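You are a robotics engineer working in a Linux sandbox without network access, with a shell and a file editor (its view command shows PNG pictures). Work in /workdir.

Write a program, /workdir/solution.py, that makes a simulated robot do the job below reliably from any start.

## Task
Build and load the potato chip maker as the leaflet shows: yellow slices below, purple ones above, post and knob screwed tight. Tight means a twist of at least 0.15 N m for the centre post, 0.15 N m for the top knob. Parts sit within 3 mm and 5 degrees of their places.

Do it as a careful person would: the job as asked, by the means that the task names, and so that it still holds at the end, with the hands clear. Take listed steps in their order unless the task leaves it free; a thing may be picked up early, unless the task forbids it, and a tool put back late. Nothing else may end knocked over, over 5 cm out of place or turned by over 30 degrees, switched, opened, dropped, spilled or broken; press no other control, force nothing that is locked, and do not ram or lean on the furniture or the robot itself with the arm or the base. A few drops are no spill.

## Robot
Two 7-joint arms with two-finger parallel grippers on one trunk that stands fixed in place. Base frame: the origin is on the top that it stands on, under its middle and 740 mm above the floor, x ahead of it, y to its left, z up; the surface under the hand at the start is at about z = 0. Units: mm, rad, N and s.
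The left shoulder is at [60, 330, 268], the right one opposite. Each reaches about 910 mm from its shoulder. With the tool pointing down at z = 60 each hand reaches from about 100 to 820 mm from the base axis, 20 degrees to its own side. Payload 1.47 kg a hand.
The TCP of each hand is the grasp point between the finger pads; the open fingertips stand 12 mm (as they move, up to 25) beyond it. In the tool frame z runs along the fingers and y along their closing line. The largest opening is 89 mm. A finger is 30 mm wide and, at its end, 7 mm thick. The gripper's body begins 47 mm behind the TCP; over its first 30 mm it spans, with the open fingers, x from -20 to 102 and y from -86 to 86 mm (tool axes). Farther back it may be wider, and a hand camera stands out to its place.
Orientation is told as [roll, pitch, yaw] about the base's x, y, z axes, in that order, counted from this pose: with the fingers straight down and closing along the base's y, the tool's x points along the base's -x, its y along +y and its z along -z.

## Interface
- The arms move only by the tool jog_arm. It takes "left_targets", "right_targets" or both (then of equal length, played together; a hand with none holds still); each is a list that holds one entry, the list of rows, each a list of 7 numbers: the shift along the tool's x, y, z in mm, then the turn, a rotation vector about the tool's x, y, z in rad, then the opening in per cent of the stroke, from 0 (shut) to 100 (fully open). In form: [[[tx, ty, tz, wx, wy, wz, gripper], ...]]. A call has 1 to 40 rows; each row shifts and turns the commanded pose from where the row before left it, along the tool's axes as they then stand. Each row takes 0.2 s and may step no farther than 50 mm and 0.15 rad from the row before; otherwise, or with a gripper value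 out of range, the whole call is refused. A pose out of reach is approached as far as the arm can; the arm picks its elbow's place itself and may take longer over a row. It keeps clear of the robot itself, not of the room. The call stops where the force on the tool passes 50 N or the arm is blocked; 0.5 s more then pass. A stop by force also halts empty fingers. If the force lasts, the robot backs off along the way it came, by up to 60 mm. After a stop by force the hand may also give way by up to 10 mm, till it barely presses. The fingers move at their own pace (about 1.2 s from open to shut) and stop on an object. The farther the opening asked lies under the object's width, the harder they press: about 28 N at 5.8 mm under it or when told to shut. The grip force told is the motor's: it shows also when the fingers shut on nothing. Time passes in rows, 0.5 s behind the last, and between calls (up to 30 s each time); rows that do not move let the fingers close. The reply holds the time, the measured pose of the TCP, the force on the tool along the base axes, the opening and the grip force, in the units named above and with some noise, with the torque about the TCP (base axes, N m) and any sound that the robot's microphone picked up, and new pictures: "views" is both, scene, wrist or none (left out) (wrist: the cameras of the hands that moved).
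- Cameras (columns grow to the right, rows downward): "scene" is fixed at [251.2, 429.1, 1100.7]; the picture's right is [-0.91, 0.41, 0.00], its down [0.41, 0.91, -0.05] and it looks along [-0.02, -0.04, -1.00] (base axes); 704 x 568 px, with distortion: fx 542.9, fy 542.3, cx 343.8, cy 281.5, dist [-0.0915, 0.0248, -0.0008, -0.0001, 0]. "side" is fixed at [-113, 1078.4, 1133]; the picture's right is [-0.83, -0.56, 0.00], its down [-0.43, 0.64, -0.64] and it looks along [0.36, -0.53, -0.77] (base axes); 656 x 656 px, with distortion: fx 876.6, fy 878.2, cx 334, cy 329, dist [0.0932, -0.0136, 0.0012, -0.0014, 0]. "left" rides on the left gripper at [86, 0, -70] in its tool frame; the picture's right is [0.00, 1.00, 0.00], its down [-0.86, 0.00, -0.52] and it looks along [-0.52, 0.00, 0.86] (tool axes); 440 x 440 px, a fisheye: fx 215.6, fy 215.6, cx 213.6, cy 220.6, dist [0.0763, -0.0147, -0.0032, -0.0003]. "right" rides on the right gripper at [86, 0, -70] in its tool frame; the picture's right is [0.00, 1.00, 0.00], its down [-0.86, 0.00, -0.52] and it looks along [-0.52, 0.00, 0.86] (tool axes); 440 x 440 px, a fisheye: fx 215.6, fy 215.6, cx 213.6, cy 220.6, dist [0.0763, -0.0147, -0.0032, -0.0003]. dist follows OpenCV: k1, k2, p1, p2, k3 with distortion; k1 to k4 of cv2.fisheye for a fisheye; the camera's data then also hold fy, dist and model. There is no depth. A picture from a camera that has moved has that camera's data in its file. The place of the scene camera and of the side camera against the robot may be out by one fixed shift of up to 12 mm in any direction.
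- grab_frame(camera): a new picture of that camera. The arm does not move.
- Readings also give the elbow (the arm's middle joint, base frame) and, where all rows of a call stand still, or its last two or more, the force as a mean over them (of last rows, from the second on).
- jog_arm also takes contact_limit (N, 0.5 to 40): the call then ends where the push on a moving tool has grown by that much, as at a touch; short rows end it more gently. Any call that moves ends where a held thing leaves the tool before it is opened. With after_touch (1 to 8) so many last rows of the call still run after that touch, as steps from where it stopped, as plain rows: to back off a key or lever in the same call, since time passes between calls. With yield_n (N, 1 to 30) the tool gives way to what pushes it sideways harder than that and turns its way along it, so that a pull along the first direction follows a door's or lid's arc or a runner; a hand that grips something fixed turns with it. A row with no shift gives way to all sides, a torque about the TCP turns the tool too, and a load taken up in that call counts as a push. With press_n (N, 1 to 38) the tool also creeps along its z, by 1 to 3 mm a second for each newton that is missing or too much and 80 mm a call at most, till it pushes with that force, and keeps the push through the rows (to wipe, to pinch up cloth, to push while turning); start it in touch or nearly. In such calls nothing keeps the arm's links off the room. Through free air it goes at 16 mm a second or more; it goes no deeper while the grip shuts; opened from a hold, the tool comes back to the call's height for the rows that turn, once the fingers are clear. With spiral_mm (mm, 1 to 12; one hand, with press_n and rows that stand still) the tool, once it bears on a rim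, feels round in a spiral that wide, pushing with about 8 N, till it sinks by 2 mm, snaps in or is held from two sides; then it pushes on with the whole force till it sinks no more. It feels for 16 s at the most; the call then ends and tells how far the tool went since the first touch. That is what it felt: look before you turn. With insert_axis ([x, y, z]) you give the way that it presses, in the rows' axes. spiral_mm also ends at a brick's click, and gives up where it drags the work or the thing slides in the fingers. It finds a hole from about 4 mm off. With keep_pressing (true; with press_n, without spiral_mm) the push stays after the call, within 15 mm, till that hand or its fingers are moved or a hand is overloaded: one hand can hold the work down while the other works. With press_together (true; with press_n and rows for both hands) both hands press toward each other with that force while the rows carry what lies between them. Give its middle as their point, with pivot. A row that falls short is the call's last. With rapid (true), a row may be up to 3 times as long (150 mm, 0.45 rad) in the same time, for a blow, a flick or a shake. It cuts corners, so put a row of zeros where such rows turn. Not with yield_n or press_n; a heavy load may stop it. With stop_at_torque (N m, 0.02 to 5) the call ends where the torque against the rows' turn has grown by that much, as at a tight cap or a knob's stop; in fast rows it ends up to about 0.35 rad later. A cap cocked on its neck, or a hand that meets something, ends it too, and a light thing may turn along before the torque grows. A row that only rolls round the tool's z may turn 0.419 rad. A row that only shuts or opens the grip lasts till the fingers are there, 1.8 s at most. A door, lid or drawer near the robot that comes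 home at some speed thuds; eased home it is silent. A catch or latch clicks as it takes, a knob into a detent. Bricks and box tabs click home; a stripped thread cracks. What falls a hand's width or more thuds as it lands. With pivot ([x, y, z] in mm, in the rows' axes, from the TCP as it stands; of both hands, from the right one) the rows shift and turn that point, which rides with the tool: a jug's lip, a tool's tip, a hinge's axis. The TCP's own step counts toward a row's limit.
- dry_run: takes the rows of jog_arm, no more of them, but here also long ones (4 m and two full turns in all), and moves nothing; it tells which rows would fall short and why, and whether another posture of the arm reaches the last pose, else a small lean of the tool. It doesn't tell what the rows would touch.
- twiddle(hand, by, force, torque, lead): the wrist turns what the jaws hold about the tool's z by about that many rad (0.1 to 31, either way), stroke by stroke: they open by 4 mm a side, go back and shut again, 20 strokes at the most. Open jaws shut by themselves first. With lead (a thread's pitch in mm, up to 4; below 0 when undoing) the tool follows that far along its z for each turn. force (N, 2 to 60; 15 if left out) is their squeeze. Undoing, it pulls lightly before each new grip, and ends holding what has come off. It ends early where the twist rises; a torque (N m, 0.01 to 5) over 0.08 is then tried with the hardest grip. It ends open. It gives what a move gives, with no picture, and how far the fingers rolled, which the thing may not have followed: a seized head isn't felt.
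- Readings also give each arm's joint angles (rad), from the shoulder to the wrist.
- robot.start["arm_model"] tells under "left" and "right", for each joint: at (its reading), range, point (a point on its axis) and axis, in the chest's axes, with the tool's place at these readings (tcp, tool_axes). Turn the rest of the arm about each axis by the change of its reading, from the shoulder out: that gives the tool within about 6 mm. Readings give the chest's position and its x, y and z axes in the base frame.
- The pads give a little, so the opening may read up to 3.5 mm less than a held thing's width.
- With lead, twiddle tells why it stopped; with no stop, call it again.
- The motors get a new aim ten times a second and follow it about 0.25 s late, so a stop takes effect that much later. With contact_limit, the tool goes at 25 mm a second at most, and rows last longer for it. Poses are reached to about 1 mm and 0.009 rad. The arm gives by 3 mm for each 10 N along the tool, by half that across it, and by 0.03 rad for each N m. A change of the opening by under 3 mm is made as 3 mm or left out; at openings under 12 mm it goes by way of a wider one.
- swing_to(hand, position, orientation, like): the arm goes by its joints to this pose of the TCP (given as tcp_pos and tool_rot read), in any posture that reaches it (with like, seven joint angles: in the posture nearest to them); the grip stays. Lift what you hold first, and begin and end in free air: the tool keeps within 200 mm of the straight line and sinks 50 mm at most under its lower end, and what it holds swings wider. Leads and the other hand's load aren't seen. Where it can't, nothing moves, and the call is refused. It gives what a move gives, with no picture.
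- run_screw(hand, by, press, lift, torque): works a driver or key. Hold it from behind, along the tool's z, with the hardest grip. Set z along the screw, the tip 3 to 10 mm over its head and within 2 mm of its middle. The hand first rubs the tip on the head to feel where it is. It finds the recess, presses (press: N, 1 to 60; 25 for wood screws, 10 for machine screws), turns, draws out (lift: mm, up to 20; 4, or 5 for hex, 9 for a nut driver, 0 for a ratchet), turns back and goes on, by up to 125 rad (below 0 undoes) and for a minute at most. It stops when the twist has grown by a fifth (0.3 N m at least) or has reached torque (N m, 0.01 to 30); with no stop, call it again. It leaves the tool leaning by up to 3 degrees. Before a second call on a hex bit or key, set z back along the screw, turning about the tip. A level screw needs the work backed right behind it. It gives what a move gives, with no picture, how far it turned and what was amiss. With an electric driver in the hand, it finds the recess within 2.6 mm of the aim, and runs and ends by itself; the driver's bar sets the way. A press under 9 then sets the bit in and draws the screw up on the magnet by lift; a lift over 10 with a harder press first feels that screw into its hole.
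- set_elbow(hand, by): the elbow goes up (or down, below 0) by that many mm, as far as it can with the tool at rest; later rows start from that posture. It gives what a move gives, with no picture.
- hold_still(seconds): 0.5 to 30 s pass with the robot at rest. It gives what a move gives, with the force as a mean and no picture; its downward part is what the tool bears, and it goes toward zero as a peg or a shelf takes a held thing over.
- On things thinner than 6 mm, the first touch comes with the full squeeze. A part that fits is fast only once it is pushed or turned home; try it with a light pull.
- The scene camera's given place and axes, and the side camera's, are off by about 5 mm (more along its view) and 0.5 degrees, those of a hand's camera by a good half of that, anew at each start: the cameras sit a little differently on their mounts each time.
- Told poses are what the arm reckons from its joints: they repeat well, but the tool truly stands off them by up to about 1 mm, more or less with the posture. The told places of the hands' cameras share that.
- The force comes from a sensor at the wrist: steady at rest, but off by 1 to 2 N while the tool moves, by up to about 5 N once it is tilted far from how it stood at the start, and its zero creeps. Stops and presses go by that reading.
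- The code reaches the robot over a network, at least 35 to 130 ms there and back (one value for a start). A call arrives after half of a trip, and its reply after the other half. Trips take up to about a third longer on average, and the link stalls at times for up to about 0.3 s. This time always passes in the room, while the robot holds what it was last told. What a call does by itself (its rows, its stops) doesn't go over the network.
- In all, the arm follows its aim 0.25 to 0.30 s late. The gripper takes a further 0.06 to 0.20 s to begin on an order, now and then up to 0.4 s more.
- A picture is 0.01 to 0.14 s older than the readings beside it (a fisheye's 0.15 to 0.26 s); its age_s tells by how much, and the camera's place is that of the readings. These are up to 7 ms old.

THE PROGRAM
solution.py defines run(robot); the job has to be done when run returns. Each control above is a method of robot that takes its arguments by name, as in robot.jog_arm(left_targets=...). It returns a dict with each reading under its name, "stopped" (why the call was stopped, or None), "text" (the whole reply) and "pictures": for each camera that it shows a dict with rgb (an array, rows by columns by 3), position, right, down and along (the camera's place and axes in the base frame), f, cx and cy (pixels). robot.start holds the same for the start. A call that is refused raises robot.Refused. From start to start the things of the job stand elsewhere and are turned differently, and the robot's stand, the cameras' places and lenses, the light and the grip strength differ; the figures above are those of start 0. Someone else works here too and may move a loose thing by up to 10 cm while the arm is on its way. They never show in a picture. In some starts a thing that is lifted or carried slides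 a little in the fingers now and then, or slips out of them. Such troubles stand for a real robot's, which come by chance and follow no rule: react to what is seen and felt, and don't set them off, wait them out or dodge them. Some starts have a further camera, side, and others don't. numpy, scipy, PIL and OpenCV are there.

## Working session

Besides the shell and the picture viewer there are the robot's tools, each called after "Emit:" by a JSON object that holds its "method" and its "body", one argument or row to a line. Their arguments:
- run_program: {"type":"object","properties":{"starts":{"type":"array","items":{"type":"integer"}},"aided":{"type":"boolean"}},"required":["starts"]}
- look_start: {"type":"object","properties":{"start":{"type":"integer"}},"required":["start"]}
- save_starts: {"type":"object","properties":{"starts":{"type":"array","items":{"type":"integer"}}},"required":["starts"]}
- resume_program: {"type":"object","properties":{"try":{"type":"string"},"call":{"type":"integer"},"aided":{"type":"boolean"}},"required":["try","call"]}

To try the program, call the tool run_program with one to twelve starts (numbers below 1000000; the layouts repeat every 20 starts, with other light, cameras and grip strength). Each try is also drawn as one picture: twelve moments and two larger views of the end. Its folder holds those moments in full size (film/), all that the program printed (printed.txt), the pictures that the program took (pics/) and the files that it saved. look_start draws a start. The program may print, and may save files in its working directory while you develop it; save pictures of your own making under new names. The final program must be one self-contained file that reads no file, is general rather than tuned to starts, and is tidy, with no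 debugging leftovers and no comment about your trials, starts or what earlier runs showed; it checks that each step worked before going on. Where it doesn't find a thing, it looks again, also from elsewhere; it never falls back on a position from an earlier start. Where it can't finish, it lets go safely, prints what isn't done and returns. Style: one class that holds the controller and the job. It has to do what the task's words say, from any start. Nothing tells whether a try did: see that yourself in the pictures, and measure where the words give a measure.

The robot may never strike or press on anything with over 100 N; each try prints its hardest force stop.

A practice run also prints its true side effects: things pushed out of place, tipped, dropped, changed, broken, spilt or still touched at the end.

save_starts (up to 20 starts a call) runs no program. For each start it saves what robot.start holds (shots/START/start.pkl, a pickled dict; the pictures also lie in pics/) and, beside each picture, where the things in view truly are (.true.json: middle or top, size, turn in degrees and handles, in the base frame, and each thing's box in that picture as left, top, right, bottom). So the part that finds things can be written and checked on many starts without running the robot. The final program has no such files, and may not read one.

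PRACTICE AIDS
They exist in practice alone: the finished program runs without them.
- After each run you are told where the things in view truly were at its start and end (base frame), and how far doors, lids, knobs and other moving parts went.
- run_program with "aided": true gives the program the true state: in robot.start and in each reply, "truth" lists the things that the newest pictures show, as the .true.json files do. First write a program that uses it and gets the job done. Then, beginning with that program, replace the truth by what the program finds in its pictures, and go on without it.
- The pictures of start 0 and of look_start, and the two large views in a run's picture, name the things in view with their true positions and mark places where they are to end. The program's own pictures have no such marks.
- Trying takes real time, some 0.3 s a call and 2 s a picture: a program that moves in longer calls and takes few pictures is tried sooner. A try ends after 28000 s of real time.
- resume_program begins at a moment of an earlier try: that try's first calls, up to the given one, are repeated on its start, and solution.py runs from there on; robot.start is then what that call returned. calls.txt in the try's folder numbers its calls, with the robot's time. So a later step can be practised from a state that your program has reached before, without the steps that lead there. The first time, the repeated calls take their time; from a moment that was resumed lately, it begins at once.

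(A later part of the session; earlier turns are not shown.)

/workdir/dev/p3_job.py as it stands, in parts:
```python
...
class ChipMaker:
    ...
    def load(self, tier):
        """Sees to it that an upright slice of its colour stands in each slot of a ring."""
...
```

View /workdir/runs/141_start1051/film.png

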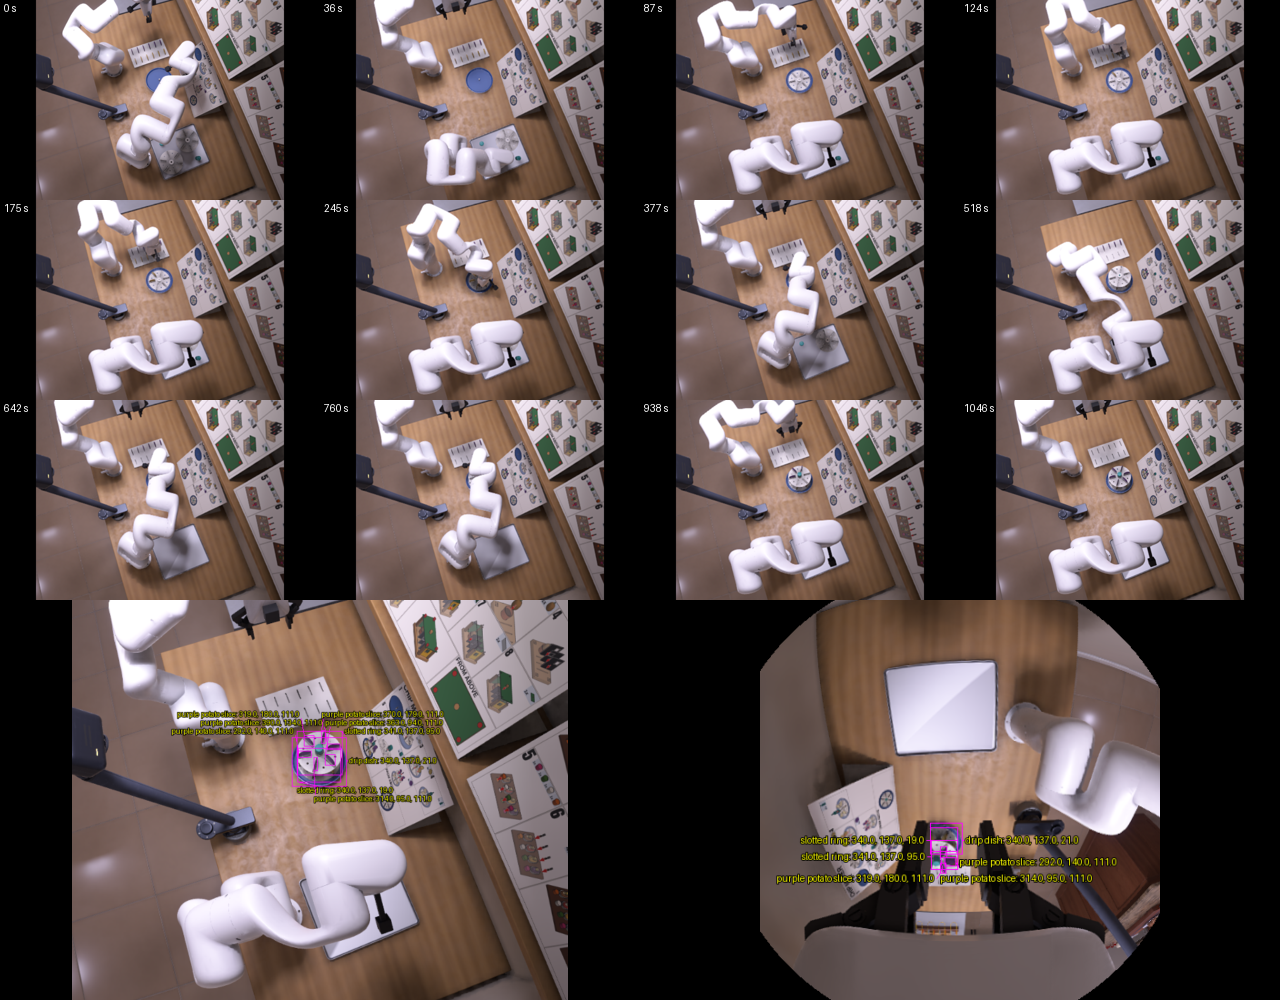

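Emit:
{"method": "run_program", "body": {
  "starts": [1040,1041,1042,1043,1044,1045,1046,1047,1048,1049]
}}

```text
start 1040: the program ran to its end; ended at 914 s after 551 calls; force stops 0; side effects: none; picture: runs/142_start1040/film.png
truly, at the start (base frame, mm): drip dish middle [322.0, 311.0, 21.0], turned 58.0 degrees; slotted ring middle [239.0, -54.0, 13.0], turned -89.0 degrees; yellow potato slice middle [214.0, 578.0, 28.0], turned -93.0 degrees; yellow potato slice middle [258.0, 576.0, 28.0], turned -93.0 degrees; yellow potato slice middle [302.0, 574.0, 28.0], turned -93.0 degrees; yellow potato slice middle [346.0, 571.0, 28.0], turned -93.0 degrees; yellow potato slice middle [390.0, 569.0, 28.0], turned -93.0 degrees; yellow potato slice middle [434.0, 566.0, 28.0], turned -93.0 degrees; slotted ring middle [389.0, 37.0, 13.0], turned -89.0 degrees; purple potato slice middle [218.0, 658.0, 28.0], turned -93.0 degrees; purple potato slice middle [262.0, 656.0, 28.0], turned -93.0 degrees; purple potato slice middle [306.0, 653.0, 28.0], turned -93.0 degrees; purple potato slice middle [350.0, 651.0, 28.0], turned -93.0 degrees; purple potato slice middle [394.0, 649.0, 28.0], turned -93.0 degrees; purple potato slice middle [438.0, 646.0, 28.0], turned -93.0 degrees; centre post middle [405.0, -93.0, 49.0], turned 91.0 degrees
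truly, at the end (base frame, mm): drip dish middle [323.0, 313.0, 21.0], turned 57.0 degrees; slotted ring middle [323.0, 313.0, 19.0], turned -34.0 degrees; yellow potato slice middle [365.0, 284.0, 35.0], turned 146.0 degrees; yellow potato slice middle [370.0, 335.0, 35.0], turned -154.0 degrees; yellow potato slice middle [320.0, 262.0, 35.0], turned 85.0 degrees; yellow potato slice middle [327.0, 364.0, 35.0], turned -94.0 degrees; yellow potato slice middle [279.0, 292.0, 35.0], turned -154.0 degrees; yellow potato slice middle [283.0, 340.0, 35.0], turned 146.0 degrees; slotted ring middle [322.0, 312.0, 95.0], turned -34.0 degrees; purple potato slice middle [368.0, 335.0, 111.0], turned -154.0 degrees; purple potato slice middle [364.0, 284.0, 111.0], turned 146.0 degrees; purple potato slice middle [326.0, 363.0, 111.0], turned -94.0 degrees; purple potato slice middle [319.0, 261.0, 111.0], turned 86.0 degrees; purple potato slice middle [282.0, 340.0, 111.0], turned 146.0 degrees; purple potato slice middle [279.0, 291.0, 111.0], turned -154.0 degrees; centre post middle [323.0, 313.0, 72.0], turned 139.0 degrees
The post is tight at 0.42 N m.
The knob is tight at 0.31 N m.

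start 1041: the program ran to its end; ended at 922 s after 583 calls; force stops 0; side effects: none; picture: runs/142_start1041/film.png
truly, at the start (base frame, mm): drip dish middle [347.0, 353.0, 21.0], turned 86.0 degrees; slotted ring middle [247.0, -131.0, 13.0], turned -84.0 degrees; yellow potato slice middle [213.0, 646.0, 28.0], turned -104.0 degrees; yellow potato slice middle [255.0, 636.0, 28.0], turned -104.0 degrees; yellow potato slice middle [298.0, 625.0, 28.0], turned -104.0 degrees; yellow potato slice middle [341.0, 614.0, 28.0], turned -104.0 degrees; yellow potato slice middle [383.0, 603.0, 28.0], turned -104.0 degrees; yellow potato slice middle [426.0, 593.0, 28.0], turned -104.0 degrees; slotted ring middle [387.0, -26.0, 13.0], turned -84.0 degrees; purple potato slice middle [232.0, 724.0, 28.0], turned -104.0 degrees; purple potato slice middle [275.0, 713.0, 28.0], turned -104.0 degrees; purple potato slice middle [318.0, 702.0, 28.0], turned -104.0 degrees; purple potato slice middle [360.0, 692.0, 28.0], turned -104.0 degrees; purple potato slice middle [403.0, 681.0, 28.0], turned -104.0 degrees; purple potato slice middle [446.0, 670.0, 28.0], turned -104.0 degrees; centre post middle [415.0, -154.0, 49.0], turned 96.0 degrees
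truly, at the end (base frame, mm): drip dish middle [346.0, 353.0, 21.0], turned 86.0 degrees; slotted ring middle [346.0, 353.0, 95.0], turned -22.0 degrees; yellow potato slice middle [393.0, 332.0, 35.0], turned 156.0 degrees; yellow potato slice middle [387.0, 381.0, 35.0], turned -144.0 degrees; yellow potato slice middle [352.0, 303.0, 35.0], turned 95.0 degrees; yellow potato slice middle [341.0, 402.0, 35.0], turned -84.0 degrees; yellow potato slice middle [307.0, 325.0, 35.0], turned -144.0 degrees; yellow potato slice middle [303.0, 373.0, 35.0], turned 156.0 degrees; slotted ring middle [347.0, 353.0, 19.0], turned -24.0 degrees; purple potato slice middle [394.0, 334.0, 111.0], turned 158.0 degrees; purple potato slice middle [385.0, 384.0, 111.0], turned -142.0 degrees; purple potato slice middle [354.0, 303.0, 111.0], turned 98.0 degrees; purple potato slice middle [339.0, 403.0, 111.0], turned -82.0 degrees; purple potato slice middle [308.0, 323.0, 111.0], turned -142.0 degrees; purple potato slice middle [301.0, 372.0, 111.0], turned 158.0 degrees; centre post middle [346.0, 353.0, 72.0], turned 147.0 degrees
Setback: the yellow slice slipped out of the fingers.
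The post is tight at 0.38 N m.
The knob is tight at 0.28 N m.

start 1042: the program ran to its end; ended at 959 s after 581 calls; force stops 0; side effects: none; picture: runs/142_start1042/film.png
truly, at the start (base frame, mm): drip dish middle [326.0, -33.0, 21.0], turned -166.0 degrees; slotted ring middle [243.0, -446.0, 13.0], turned -79.0 degrees; yellow potato slice middle [217.0, 249.0, 28.0], turned -85.0 degrees; yellow potato slice middle [261.0, 252.0, 28.0], turned -85.0 degrees; yellow potato slice middle [305.0, 256.0, 28.0], turned -85.0 degrees; yellow potato slice middle [349.0, 260.0, 28.0], turned -85.0 degrees; yellow potato slice middle [393.0, 263.0, 28.0], turned -85.0 degrees; yellow potato slice middle [436.0, 267.0, 28.0], turned -85.0 degrees; slotted ring middle [373.0, -328.0, 13.0], turned -79.0 degrees; purple potato slice middle [210.0, 328.0, 28.0], turned -85.0 degrees; purple potato slice middle [254.0, 332.0, 28.0], turned -85.0 degrees; purple potato slice middle [298.0, 336.0, 28.0], turned -85.0 degrees; purple potato slice middle [342.0, 339.0, 28.0], turned -85.0 degrees; purple potato slice middle [386.0, 343.0, 28.0], turned -85.0 degrees; purple potato slice middle [430.0, 347.0, 28.0], turned -85.0 degrees; centre post middle [413.0, -453.0, 49.0], turned 101.0 degrees
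truly, at the end (base frame, mm): drip dish middle [326.0, -32.0, 21.0], turned -166.0 degrees; slotted ring middle [327.0, -31.0, 19.0], turned 37.0 degrees; yellow potato slice middle [334.0, -83.0, 35.0], turned -83.0 degrees; yellow potato slice middle [286.0, -62.0, 35.0], turned 38.0 degrees; yellow potato slice middle [366.0, -1.0, 35.0], turned 37.0 degrees; yellow potato slice middle [280.0, -12.0, 35.0], turned -23.0 degrees; yellow potato slice middle [321.0, 18.0, 35.0], turned -82.0 degrees; slotted ring middle [327.0, -32.0, 95.0], turned -22.0 degrees; purple potato slice middle [334.0, -82.0, 111.0], turned 98.0 degrees; purple potato slice middle [373.0, -50.0, 111.0], turned -22.0 degrees; purple potato slice middle [286.0, -64.0, 111.0], turned 38.0 degrees; purple potato slice middle [365.0, -1.0, 111.0], turned 38.0 degrees; purple potato slice middle [279.0, -12.0, 111.0], turned -22.0 degrees; purple potato slice middle [320.0, 19.0, 111.0], turned -82.0 degrees; centre post middle [326.0, -32.0, 72.0], turned -179.0 degrees; top knob middle [326.0, -32.0, 118.0], turned 150.0 degrees
The post is tight at 0.42 N m.
The knob is tight at 0.30 N m.

start 1043: the program ran to its end; ended at 931 s after 555 calls; force stops 0; side effects: none; picture: runs/142_start1043/film.png
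truly, at the start (base frame, mm): drip dish middle [284.0, 331.0, 21.0], turned -132.0 degrees; slotted ring middle [180.0, -161.0, 13.0], turned -89.0 degrees; yellow potato slice middle [178.0, 624.0, 28.0], turned -96.0 degrees; yellow potato slice middle [222.0, 619.0, 28.0], turned -96.0 degrees; yellow potato slice middle [266.0, 615.0, 28.0], turned -96.0 degrees; yellow potato slice middle [309.0, 610.0, 28.0], turned -96.0 degrees; yellow potato slice middle [353.0, 606.0, 28.0], turned -96.0 degrees; yellow potato slice middle [397.0, 601.0, 28.0], turned -96.0 degrees; slotted ring middle [329.0, -68.0, 13.0], turned -89.0 degrees; purple potato slice middle [186.0, 703.0, 28.0], turned -96.0 degrees; purple potato slice middle [230.0, 699.0, 28.0], turned -96.0 degrees; purple potato slice middle [274.0, 694.0, 28.0], turned -96.0 degrees; purple potato slice middle [318.0, 690.0, 28.0], turned -96.0 degrees; purple potato slice middle [361.0, 685.0, 28.0], turned -96.0 degrees; purple potato slice middle [405.0, 681.0, 28.0], turned -96.0 degrees; centre post middle [346.0, -198.0, 49.0], turned 91.0 degrees
truly, at the end (base frame, mm): drip dish middle [283.0, 331.0, 21.0], turned -132.0 degrees; slotted ring middle [284.0, 331.0, 19.0], turned -90.0 degrees; yellow potato slice middle [329.0, 306.0, 35.0], turned 150.0 degrees; yellow potato slice middle [327.0, 357.0, 35.0], turned -150.0 degrees; yellow potato slice middle [285.0, 280.0, 35.0], turned 91.0 degrees; yellow potato slice middle [283.0, 382.0, 35.0], turned -90.0 degrees; yellow potato slice middle [239.0, 306.0, 35.0], turned -150.0 degrees; yellow potato slice middle [242.0, 355.0, 35.0], turned 150.0 degrees; slotted ring middle [283.0, 331.0, 95.0], turned -28.0 degrees; purple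 potato slice middle [328.0, 307.0, 111.0], turned 151.0 degrees; purple potato slice middle [326.0, 358.0, 111.0], turned -148.0 degrees; purple potato slice middle [285.0, 281.0, 111.0], turned 92.0 degrees; purple potato slice middle [281.0, 382.0, 111.0], turned -88.0 degrees; purple potato slice middle [241.0, 305.0, 111.0], turned -148.0 degrees; purple potato slice middle [240.0, 354.0, 111.0], turned 152.0 degrees; centre post middle [283.0, 331.0, 72.0], turned 141.0 degrees
The post is tight at 0.28 N m.
The knob is tight at 0.28 N m.

start 1044: the program ran to its end; ended at 1089 s after 668 calls; force stops 0; side effects: none; picture: runs/142_start1044/film.png
truly, at the start (base frame, mm): drip dish middle [342.0, 1.0, 21.0], turned -159.0 degrees; slotted ring middle [269.0, -412.0, 13.0], turned -92.0 degrees; yellow potato slice middle [224.0, 361.0, 28.0], turned -108.0 degrees; yellow potato slice middle [266.0, 347.0, 28.0], turned -108.0 degrees; yellow potato slice middle [308.0, 334.0, 28.0], turned -108.0 degrees; yellow potato slice middle [350.0, 321.0, 28.0], turned -108.0 degrees; yellow potato slice middle [392.0, 307.0, 28.0], turned -108.0 degrees; yellow potato slice middle [433.0, 294.0, 28.0], turned -108.0 degrees; slotted ring middle [422.0, -327.0, 13.0], turned -92.0 degrees; purple potato slice middle [248.0, 437.0, 28.0], turned -108.0 degrees; purple potato slice middle [290.0, 424.0, 28.0], turned -108.0 degrees; purple potato slice middle [332.0, 410.0, 28.0], turned -108.0 degrees; purple potato slice middle [374.0, 397.0, 28.0], turned -108.0 degrees; purple potato slice middle [416.0, 383.0, 28.0], turned -108.0 degrees; purple potato slice middle [458.0, 370.0, 28.0], turned -108.0 degrees; centre post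 middle [432.0, -458.0, 49.0], turned 88.0 degrees
truly, at the end (base frame, mm): drip dish middle [342.0, 0.0, 21.0], turned -159.0 degrees; slotted ring middle [343.0, 1.0, 95.0], turned -17.0 degrees; yellow potato slice middle [352.0, -50.0, 35.0], turned 101.0 degrees; yellow potato slice middle [388.0, -15.0, 35.0], turned 161.0 degrees; yellow potato slice middle [304.0, -32.0, 35.0], turned 41.0 degrees; yellow potato slice middle [380.0, 34.0, 35.0], turned -139.0 degrees; yellow potato slice middle [296.0, 16.0, 35.0], turned 161.0 degrees; yellow potato slice middle [332.0, 48.0, 35.0], turned 101.0 degrees; slotted ring middle [342.0, 1.0, 19.0], turned -19.0 degrees; purple potato slice middle [354.0, -47.0, 111.0], turned 102.0 degrees; purple potato slice middle [391.0, -14.0, 111.0], turned 162.0 degrees; purple potato slice middle [306.0, -33.0, 111.0], turned 43.0 degrees; purple potato slice middle [381.0, 35.0, 111.0], turned -138.0 degrees; purple potato slice middle [296.0, 15.0, 111.0], turned 163.0 degrees; purple potato slice middle [332.0, 48.0, 111.0], turned 103.0 degrees; centre post middle [342.0, 0.0, 72.0], turned 168.0 degrees
Setback: the ring slipped out of the fingers.
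Setback: the yellow slice slipped out of the fingers.
The post is tight at 0.34 N m.
The knob is tight at 0.30 N m.

start 1045: the program ran to its end; ended at 983 s after 606 calls; force stops 0; side effects: none; picture: runs/142_start1045/film.png
truly, at the start (base frame, mm): drip dish middle [281.0, 147.0, 21.0], turned 54.0 degrees; slotted ring middle [234.0, -209.0, 13.0], turned -93.0 degrees; yellow potato slice middle [173.0, 512.0, 28.0], turned -98.0 degrees; yellow potato slice middle [217.0, 506.0, 28.0], turned -98.0 degrees; yellow potato slice middle [261.0, 500.0, 28.0], turned -98.0 degrees; yellow potato slice middle [304.0, 494.0, 28.0], turned -98.0 degrees; yellow potato slice middle [348.0, 488.0, 28.0], turned -98.0 degrees; yellow potato slice middle [391.0, 482.0, 28.0], turned -98.0 degrees; slotted ring middle [390.0, -128.0, 13.0], turned -93.0 degrees; purple potato slice middle [184.0, 591.0, 28.0], turned -98.0 degrees; purple potato slice middle [228.0, 585.0, 28.0], turned -98.0 degrees; purple potato slice middle [271.0, 579.0, 28.0], turned -98.0 degrees; purple potato slice middle [315.0, 573.0, 28.0], turned -98.0 degrees; purple potato slice middle [359.0, 567.0, 28.0], turned -98.0 degrees; purple potato slice middle [402.0, 561.0, 28.0], turned -98.0 degrees; centre post middle [397.0, -259.0, 49.0], turned 87.0 degrees
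truly, at the end (base frame, mm): drip dish middle [281.0, 147.0, 21.0], turned 54.0 degrees; slotted ring middle [282.0, 147.0, 95.0], turned -67.0 degrees; yellow potato slice middle [299.0, 100.0, 35.0], turned 111.0 degrees; yellow potato slice middle [331.0, 138.0, 35.0], turned 171.0 degrees; yellow potato slice middle [250.0, 107.0, 35.0], turned 51.0 degrees; yellow potato slice middle [314.0, 185.0, 35.0], turned -129.0 degrees; yellow potato slice middle [233.0, 154.0, 35.0], turned 171.0 degrees; yellow potato slice middle [264.0, 192.0, 35.0], turned 111.0 degrees; slotted ring middle [281.0, 146.0, 19.0], turned -69.0 degrees; purple potato slice middle [302.0, 99.0, 111.0], turned 113.0 degrees; purple potato slice middle [332.0, 140.0, 111.0], turned 173.0 degrees; purple potato slice middle [252.0, 106.0, 111.0], turned 53.0 degrees; purple potato slice middle [312.0, 187.0, 111.0], turned -127.0 degrees; purple potato slice middle [233.0, 152.0, 111.0], turned 173.0 degrees; purple potato slice middle [263.0, 192.0, 111.0], turned 113.0 degrees; centre post middle [281.0, 147.0, 72.0], turned 137.0 degrees
Setback: the left camera does not show its fingers well.
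Setback: the right camera does not show its fingers well.
Setback: the yellow slice slipped out of the fingers.
The post is tight at 0.31 N m.
The knob is tight at 0.30 N m.

start 1046: the program ran to its end; ended at 974 s after 608 calls; force stops 0; side effects: none; picture: runs/142_start1046/film.png
truly, at the start (base frame, mm): drip dish middle [289.0, -122.0, 21.0], turned 165.0 degrees; slotted ring middle [158.0, -586.0, 13.0], turned -104.0 degrees; yellow potato slice middle [190.0, 77.0, 28.0], turned -92.0 degrees; yellow potato slice middle [234.0, 75.0, 28.0], turned -92.0 degrees; yellow potato slice middle [278.0, 74.0, 28.0], turned -92.0 degrees; yellow potato slice middle [322.0, 73.0, 28.0], turned -92.0 degrees; yellow potato slice middle [366.0, 72.0, 28.0], turned -92.0 degrees; yellow potato slice middle [410.0, 71.0, 28.0], turned -92.0 degrees; slotted ring middle [325.0, -535.0, 13.0], turned -104.0 degrees; purple potato slice middle [192.0, 157.0, 28.0], turned -92.0 degrees; purple potato slice middle [236.0, 155.0, 28.0], turned -92.0 degrees; purple potato slice middle [280.0, 154.0, 28.0], turned -92.0 degrees; purple potato slice middle [324.0, 153.0, 28.0], turned -92.0 degrees; purple potato slice middle [368.0, 152.0, 28.0], turned -92.0 degrees; purple potato slice middle [412.0, 151.0, 28.0], turned -92.0 degrees; centre post middle [308.0, -665.0, 49.0], turned 76.0 degrees
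truly, at the end (base frame, mm): drip dish middle [287.0, -120.0, 21.0], turned 166.0 degrees; slotted ring middle [287.0, -119.0, 19.0], turned 28.0 degrees; yellow potato slice middle [285.0, -168.0, 35.0], turned -93.0 degrees; yellow potato slice middle [329.0, -145.0, 35.0], turned -33.0 degrees; yellow potato slice middle [242.0, -142.0, 35.0], turned 28.0 degrees; yellow potato slice middle [331.0, -95.0, 35.0], turned 27.0 degrees; yellow potato slice middle [245.0, -92.0, 35.0], turned -33.0 degrees; yellow potato slice middle [290.0, -67.0, 35.0], turned -93.0 degrees; slotted ring middle [286.0, -119.0, 95.0], turned -32.0 degrees; purple potato slice middle [285.0, -167.0, 111.0], turned -92.0 degrees; purple potato slice middle [328.0, -144.0, 111.0], turned -32.0 degrees; purple potato slice middle [241.0, -143.0, 111.0], turned 28.0 degrees; purple potato slice middle [329.0, -95.0, 111.0], turned 28.0 degrees; purple potato slice middle [244.0, -92.0, 111.0], turned -32.0 degrees; purple potato slice middle [289.0, -68.0, 111.0], turned -92.0 degrees; centre post middle [287.0, -120.0, 72.0], turned 157.0 degrees
The post is tight at 0.33 N m.
The knob is tight at 0.28 N m.

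start 1047: the program ran to its end; ended at 1026 s after 606 calls; force stops 0; side effects: none; picture: runs/142_start1047/film.png
truly, at the start (base frame, mm): drip dish middle [338.0, -75.0, 21.0], turned -14.0 degrees; slotted ring middle [259.0, -514.0, 13.0], turned -85.0 degrees; yellow potato slice middle [215.0, 209.0, 28.0], turned -83.0 degrees; yellow potato slice middle [259.0, 215.0, 28.0], turned -83.0 degrees; yellow potato slice middle [302.0, 220.0, 28.0], turned -83.0 degrees; yellow potato slice middle [346.0, 226.0, 28.0], turned -83.0 degrees; yellow potato slice middle [390.0, 231.0, 28.0], turned -83.0 degrees; yellow potato slice middle [433.0, 236.0, 28.0], turned -83.0 degrees; slotted ring middle [401.0, -411.0, 13.0], turned -85.0 degrees; purple potato slice middle [205.0, 289.0, 28.0], turned -83.0 degrees; purple potato slice middle [249.0, 294.0, 28.0], turned -83.0 degrees; purple potato slice middle [292.0, 299.0, 28.0], turned -83.0 degrees; purple potato slice middle [336.0, 305.0, 28.0], turned -83.0 degrees; purple potato slice middle [380.0, 310.0, 28.0], turned -83.0 degrees; purple potato slice middle [423.0, 316.0, 28.0], turned -83.0 degrees; centre post middle [427.0, -540.0, 49.0], turned 95.0 degrees
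truly, at the end (base frame, mm): drip dish middle [338.0, -75.0, 21.0], turned -14.0 degrees; slotted ring middle [339.0, -75.0, 19.0], turned 35.0 degrees; yellow potato slice middle [386.0, -96.0, 35.0], turned -24.0 degrees; yellow potato slice middle [343.0, -124.0, 35.0], turned -84.0 degrees; yellow potato slice middle [379.0, -47.0, 35.0], turned 35.0 degrees; yellow potato slice middle [298.0, -105.0, 35.0], turned 35.0 degrees; yellow potato slice middle [294.0, -55.0, 35.0], turned -24.0 degrees; yellow potato slice middle [334.0, -25.0, 35.0], turned -85.0 degrees; slotted ring middle [339.0, -75.0, 95.0], turned -24.0 degrees; purple potato slice middle [343.0, -123.0, 111.0], turned 95.0 degrees; purple potato slice middle [384.0, -95.0, 111.0], turned -24.0 degrees; purple potato slice middle [297.0, -105.0, 111.0], turned 36.0 degrees; purple potato slice middle [379.0, -46.0, 111.0], turned 35.0 degrees; purple potato slice middle [292.0, -54.0, 111.0], turned -24.0 degrees; purple potato slice middle [334.0, -23.0, 111.0], turned -84.0 degrees; centre post middle [338.0, -75.0, 72.0], turned 145.0 degrees
The post is tight at 0.35 N m.
The knob is tight at 0.29 N m.
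Setback: the purple slice slipped out of the fingers.

start 1048: the program ran to its end; ended at 961 s after 586 calls; force stops 0; side effects: none; picture: runs/142_start1048/film.png
truly, at the start (base frame, mm): drip dish middle [330.0, 0.0, 21.0], turned 86.0 degrees; slotted ring middle [234.0, -375.0, 13.0], turned -87.0 degrees; yellow potato slice middle [245.0, 340.0, 28.0], turned -82.0 degrees; yellow potato slice middle [288.0, 346.0, 28.0], turned -82.0 degrees; yellow potato slice middle [332.0, 352.0, 28.0], turned -82.0 degrees; yellow potato slice middle [376.0, 358.0, 28.0], turned -82.0 degrees; yellow potato slice middle [419.0, 364.0, 28.0], turned -82.0 degrees; yellow potato slice middle [463.0, 370.0, 28.0], turned -82.0 degrees; slotted ring middle [380.0, -278.0, 13.0], turned -87.0 degrees; purple potato slice middle [234.0, 419.0, 28.0], turned -82.0 degrees; purple potato slice middle [278.0, 425.0, 28.0], turned -82.0 degrees; purple potato slice middle [321.0, 431.0, 28.0], turned -82.0 degrees; purple potato slice middle [365.0, 437.0, 28.0], turned -82.0 degrees; purple potato slice middle [408.0, 443.0, 28.0], turned -82.0 degrees; purple potato slice middle [452.0, 449.0, 28.0], turned -82.0 degrees; centre post middle [401.0, -407.0, 49.0], turned 93.0 degrees
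truly, at the end (base frame, mm): drip dish middle [330.0, 0.0, 21.0], turned 86.0 degrees; slotted ring middle [330.0, 0.0, 19.0], turned -20.0 degrees; yellow potato slice middle [338.0, -50.0, 35.0], turned 100.0 degrees; yellow potato slice middle [375.0, -16.0, 35.0], turned -21.0 degrees; yellow potato slice middle [293.0, -31.0, 35.0], turned -140.0 degrees; yellow potato slice middle [367.0, 32.0, 35.0], turned 40.0 degrees; yellow potato slice middle [321.0, 51.0, 35.0], turned -81.0 degrees; yellow potato slice middle [283.0, 18.0, 35.0], turned -21.0 degrees; slotted ring middle [329.0, -1.0, 95.0], turned -18.0 degrees; purple potato slice middle [339.0, -48.0, 111.0], turned 102.0 degrees; purple potato slice middle [377.0, -17.0, 111.0], turned 161.0 degrees; purple potato slice middle [291.0, -35.0, 111.0], turned 42.0 degrees; purple potato slice middle [367.0, 34.0, 111.0], turned -138.0 degrees; purple potato slice middle [283.0, 15.0, 111.0], turned 162.0 degrees; purple potato slice middle [320.0, 46.0, 111.0], turned 101.0 degrees; centre post middle [330.0, 0.0, 72.0], turned 144.0 degrees
The post is tight at 0.37 N m.
The knob is tight at 0.28 N m.

start 1049: the program ran to its end; ended at 956 s after 591 calls; force stops 0; side effects: none; picture: runs/142_start1049/film.png
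truly, at the start (base frame, mm): drip dish middle [357.0, 194.0, 21.0], turned -19.0 degrees; slotted ring middle [270.0, -244.0, 13.0], turned -100.0 degrees; yellow potato slice middle [226.0, 488.0, 28.0], turned -101.0 degrees; yellow potato slice middle [269.0, 480.0, 28.0], turned -101.0 degrees; yellow potato slice middle [312.0, 471.0, 28.0], turned -101.0 degrees; yellow potato slice middle [355.0, 463.0, 28.0], turned -101.0 degrees; yellow potato slice middle [399.0, 455.0, 28.0], turned -101.0 degrees; yellow potato slice middle [442.0, 447.0, 28.0], turned -101.0 degrees; slotted ring middle [434.0, -183.0, 13.0], turned -100.0 degrees; purple potato slice middle [241.0, 566.0, 28.0], turned -101.0 degrees; purple potato slice middle [284.0, 558.0, 28.0], turned -101.0 degrees; purple potato slice middle [327.0, 550.0, 28.0], turned -101.0 degrees; purple potato slice middle [370.0, 542.0, 28.0], turned -101.0 degrees; purple potato slice middle [413.0, 533.0, 28.0], turned -101.0 degrees; purple potato slice middle [457.0, 525.0, 28.0], turned -101.0 degrees; centre post middle [425.0, -313.0, 49.0], turned 80.0 degrees
truly, at the end (base frame, mm): drip dish middle [357.0, 194.0, 21.0], turned -19.0 degrees; slotted ring middle [358.0, 194.0, 95.0], turned -53.0 degrees; yellow potato slice middle [389.0, 153.0, 35.0], turned 127.0 degrees; yellow potato slice middle [408.0, 201.0, 35.0], turned -173.0 degrees; yellow potato slice middle [338.0, 148.0, 35.0], turned 67.0 degrees; yellow potato slice middle [377.0, 241.0, 35.0], turned -113.0 degrees; yellow potato slice middle [309.0, 189.0, 35.0], turned -173.0 degrees; yellow potato slice middle [328.0, 233.0, 35.0], turned 127.0 degrees; slotted ring middle [358.0, 194.0, 19.0], turned -53.0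 degrees; purple potato slice middle [389.0, 153.0, 111.0], turned 127.0 degrees; purple potato slice middle [409.0, 201.0, 111.0], turned -173.0 degrees; purple potato slice middle [339.0, 147.0, 111.0], turned 67.0 degrees; purple potato slice middle [378.0, 242.0, 111.0], turned -113.0 degrees; purple potato slice middle [309.0, 189.0, 111.0], turned -173.0 degrees; purple potato slice middle [329.0, 234.0, 111.0], turned 127.0 degrees; centre post middle [357.0, 194.0, 72.0], turned 129.0 degrees
The post is tight at 0.28 N m.
The knob is tight at 0.31 N m.
Setback: the purple slice slipped out of the fingers.
```

```bash
cd /workdir && cmp solution.py dev/final_v11.py && echo same && sed -n 1,80p dev/meas.py && ls runs | tail -25 && ls runs/142_start1042 runs/142_start1042/pics | head -150
```

```text
same
import numpy as np,sys
w=lambda a,p:(a+p/2)%p-p/2
for line in sys.stdin:
    if not line.strip(): continue
    s,*parts=line.split('|'); out=[]; yaws=[]
    for part in parts:
        v=np.array(part.split(),float); ring=v[:3]; sl=v[3:].reshape(-1,2); yaws.append(ring[2])
        a=np.radians(ring[2]+60*np.arange(6)); u=np.c_[np.cos(a),np.sin(a)]; d=sl[:,None]-(ring[:2]+50*u)
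        k=np.linalg.norm(d,axis=2).argmin(1); o=d[np.arange(6),k]; t=u[k,0]*o[:,1]-u[k,1]*o[:,0]
        out.append(f"slots {len(set(k))} off {np.linalg.norm(o,axis=1).max():.1f} tang "+' '.join(f'{x:+.1f}' for x in t))
    print(s,' | '.join(out),'| skew',w(yaws[1]-yaws[0],60))
138_start1039
139_start1020
139_start1026
140_start1020
140_start1026
141_start1050
141_start1051
141_start1052
141_start1053
141_start1054
141_start1055
141_start1056
141_start1057
141_start1058
141_start1059
142_start1040
142_start1041
142_start1042
142_start1043
142_start1044
142_start1045
142_start1046
142_start1047
142_start1048
142_start1049
runs/142_start1042:
calls.txt
film
film.png
pics
printed.txt
solution.py

runs/142_start1042/pics:
000_left.json
000_left.png
000_right.json
000_right.png
000_scene.json
000_scene.png
000_side.json
000_side.png
001_left.json
001_left.png
002_right.json
002_right.png
009_left.json
009_left.png
018_right.json
018_right.png
021_right.json
021_right.png
031_right.json
031_right.png
039_right.json
039_right.png
054_right.json
054_right.png
055_right.json
055_right.png
065_left.json
065_left.png
068_left.json
068_left.png
071_left.json
071_left.png
083_left.json
083_left.png
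096_left.json
096_left.png
109_left.json
109_left.png
119_left.json
119_left.png
131_left.json
131_left.png
141_left.json
141_left.png
150_left.json
150_left.png
160_left.json
160_left.png
169_left.json
169_left.png
181_left.json
181_left.png
193_left.json
193_left.png
202_left.json
202_left.png
212_right.json
212_right.png
216_right.json
216_right.png
225_right.json
225_right.png
231_right.json
231_right.png
250_left.json
250_left.png
253_left.json
253_left.png
256_left.json
256_left.png
314_left.json
314_left.png
318_left.json
318_left.png
327_right.json
327_right.png
329_right.json
329_right.png
332_right.json
332_right.png
340_right.json
340_right.png
347_right.json
347_right.png
356_right.json
356_right.png
359_right.json
359_right.png
363_right.json
363_right.png
375_right.json
375_right.png
381_right.json
381_right.png
397_left.json
397_left.png
400_left.json
400_left.png
402_left.json
402_left.png
494_left.json
494_left.png
498_left.json
498_left.png
503_left.json
503_left.png
507_left.json
507_left.png
511_left.json
511_left.png
515_left.json
515_left.png
519_left.json
519_left.png
522_left.json
522_left.png
524_left.json
524_left.png
527_left.json
527_left.png
536_left.json
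536_left.png
544_left.json
544_left.png
552_left.json
552_left.png
560_left.json
560_left.png
569_left.json
569_left.png
577_left.json
577_left.png
588_left.json
588_left.png
600_left.json
600_left.png
608_left.json
608_left.png
616_left.json
616_left.png
628_left.json
```

View /workdir/runs/142_start1042/film.png

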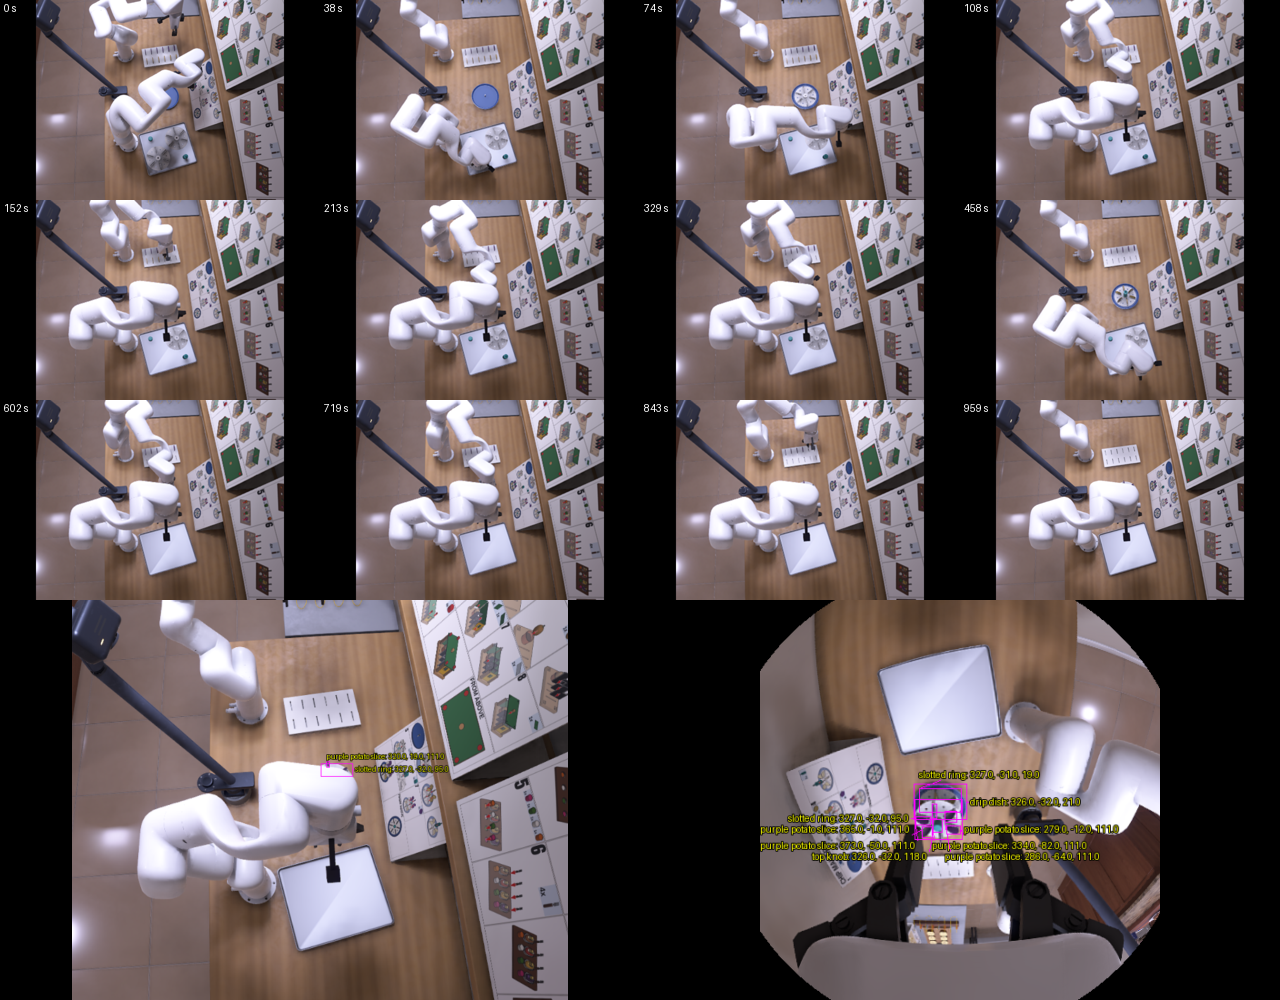

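```bash
cd /workdir && cat runs/142_start1042/printed.txt && ls runs/142_start1042/film && ls runs/142_start1042/pics | grep png | tail -25
```

```text
The post is tight at 0.42 N m.
The knob is tight at 0.30 N m.
00_0s.png
01_38s.png
02_74s.png
03_108s.png
04_152s.png
05_213s.png
06_329s.png
07_458s.png
08_602s.png
09_719s.png
10_843s.png
11_959s.png
397_left.png
400_left.png
402_left.png
494_left.png
498_left.png
503_left.png
507_left.png
511_left.png
515_left.png
519_left.png
522_left.png
524_left.png
527_left.png
536_left.png
544_left.png
552_left.png
560_left.png
569_left.png
577_left.png
588_left.png
600_left.png
608_left.png
616_left.png
628_left.png
635_left.png
```

```bash
cd /workdir && python3 - <<'E'
import cv2,json,numpy as np
ims=[]
for n in [494,498,503,507,511,515,519,522]:
    p=f'runs/142_start1042/pics/{n}_left'
    j=json.load(open(p+'.json'))
    print(n,{k:np.round(j[k],2).tolist() for k in ('position','along') if k in j})
    im=cv2.imread(p+'.png')
    im=cv2.resize(im[60:340,80:360],(420,420),interpolation=cv2.INTER_CUBIC)
    cv2.putText(im,str(n),(5,20),0,0.7,(0,0,255),2)
    ims.append(im)
cv2.imwrite('dev/check_1042_sides.png',np.vstack([np.hstack(ims[:4]),np.hstack(ims[4:])]))
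E
```

```text
494 {'position': [401.3, 9.0, 248.8], 'along': [-0.45, -0.24, -0.86]}
498 {'position': [300.8, 173.8, 169.3], 'along': [0.09, -0.72, -0.69]}
503 {'position': [135.3, 48.3, 169.4], 'along': [0.67, -0.29, -0.69]}
507 {'position': [161.9, -156.8, 168.8], 'along': [0.58, 0.44, -0.69]}
511 {'position': [351.7, -237.0, 169.1], 'along': [-0.09, 0.72, -0.69]}
515 {'position': [516.8, -112.4, 169.4], 'along': [-0.67, 0.28, -0.69]}
519 {'position': [491.1, 93.1, 169.3], 'along': [-0.58, -0.44, -0.69]}
522 {'position': [332.4, -41.9, 291.1], 'along': [-0.26, 0.45, -0.86]}
```

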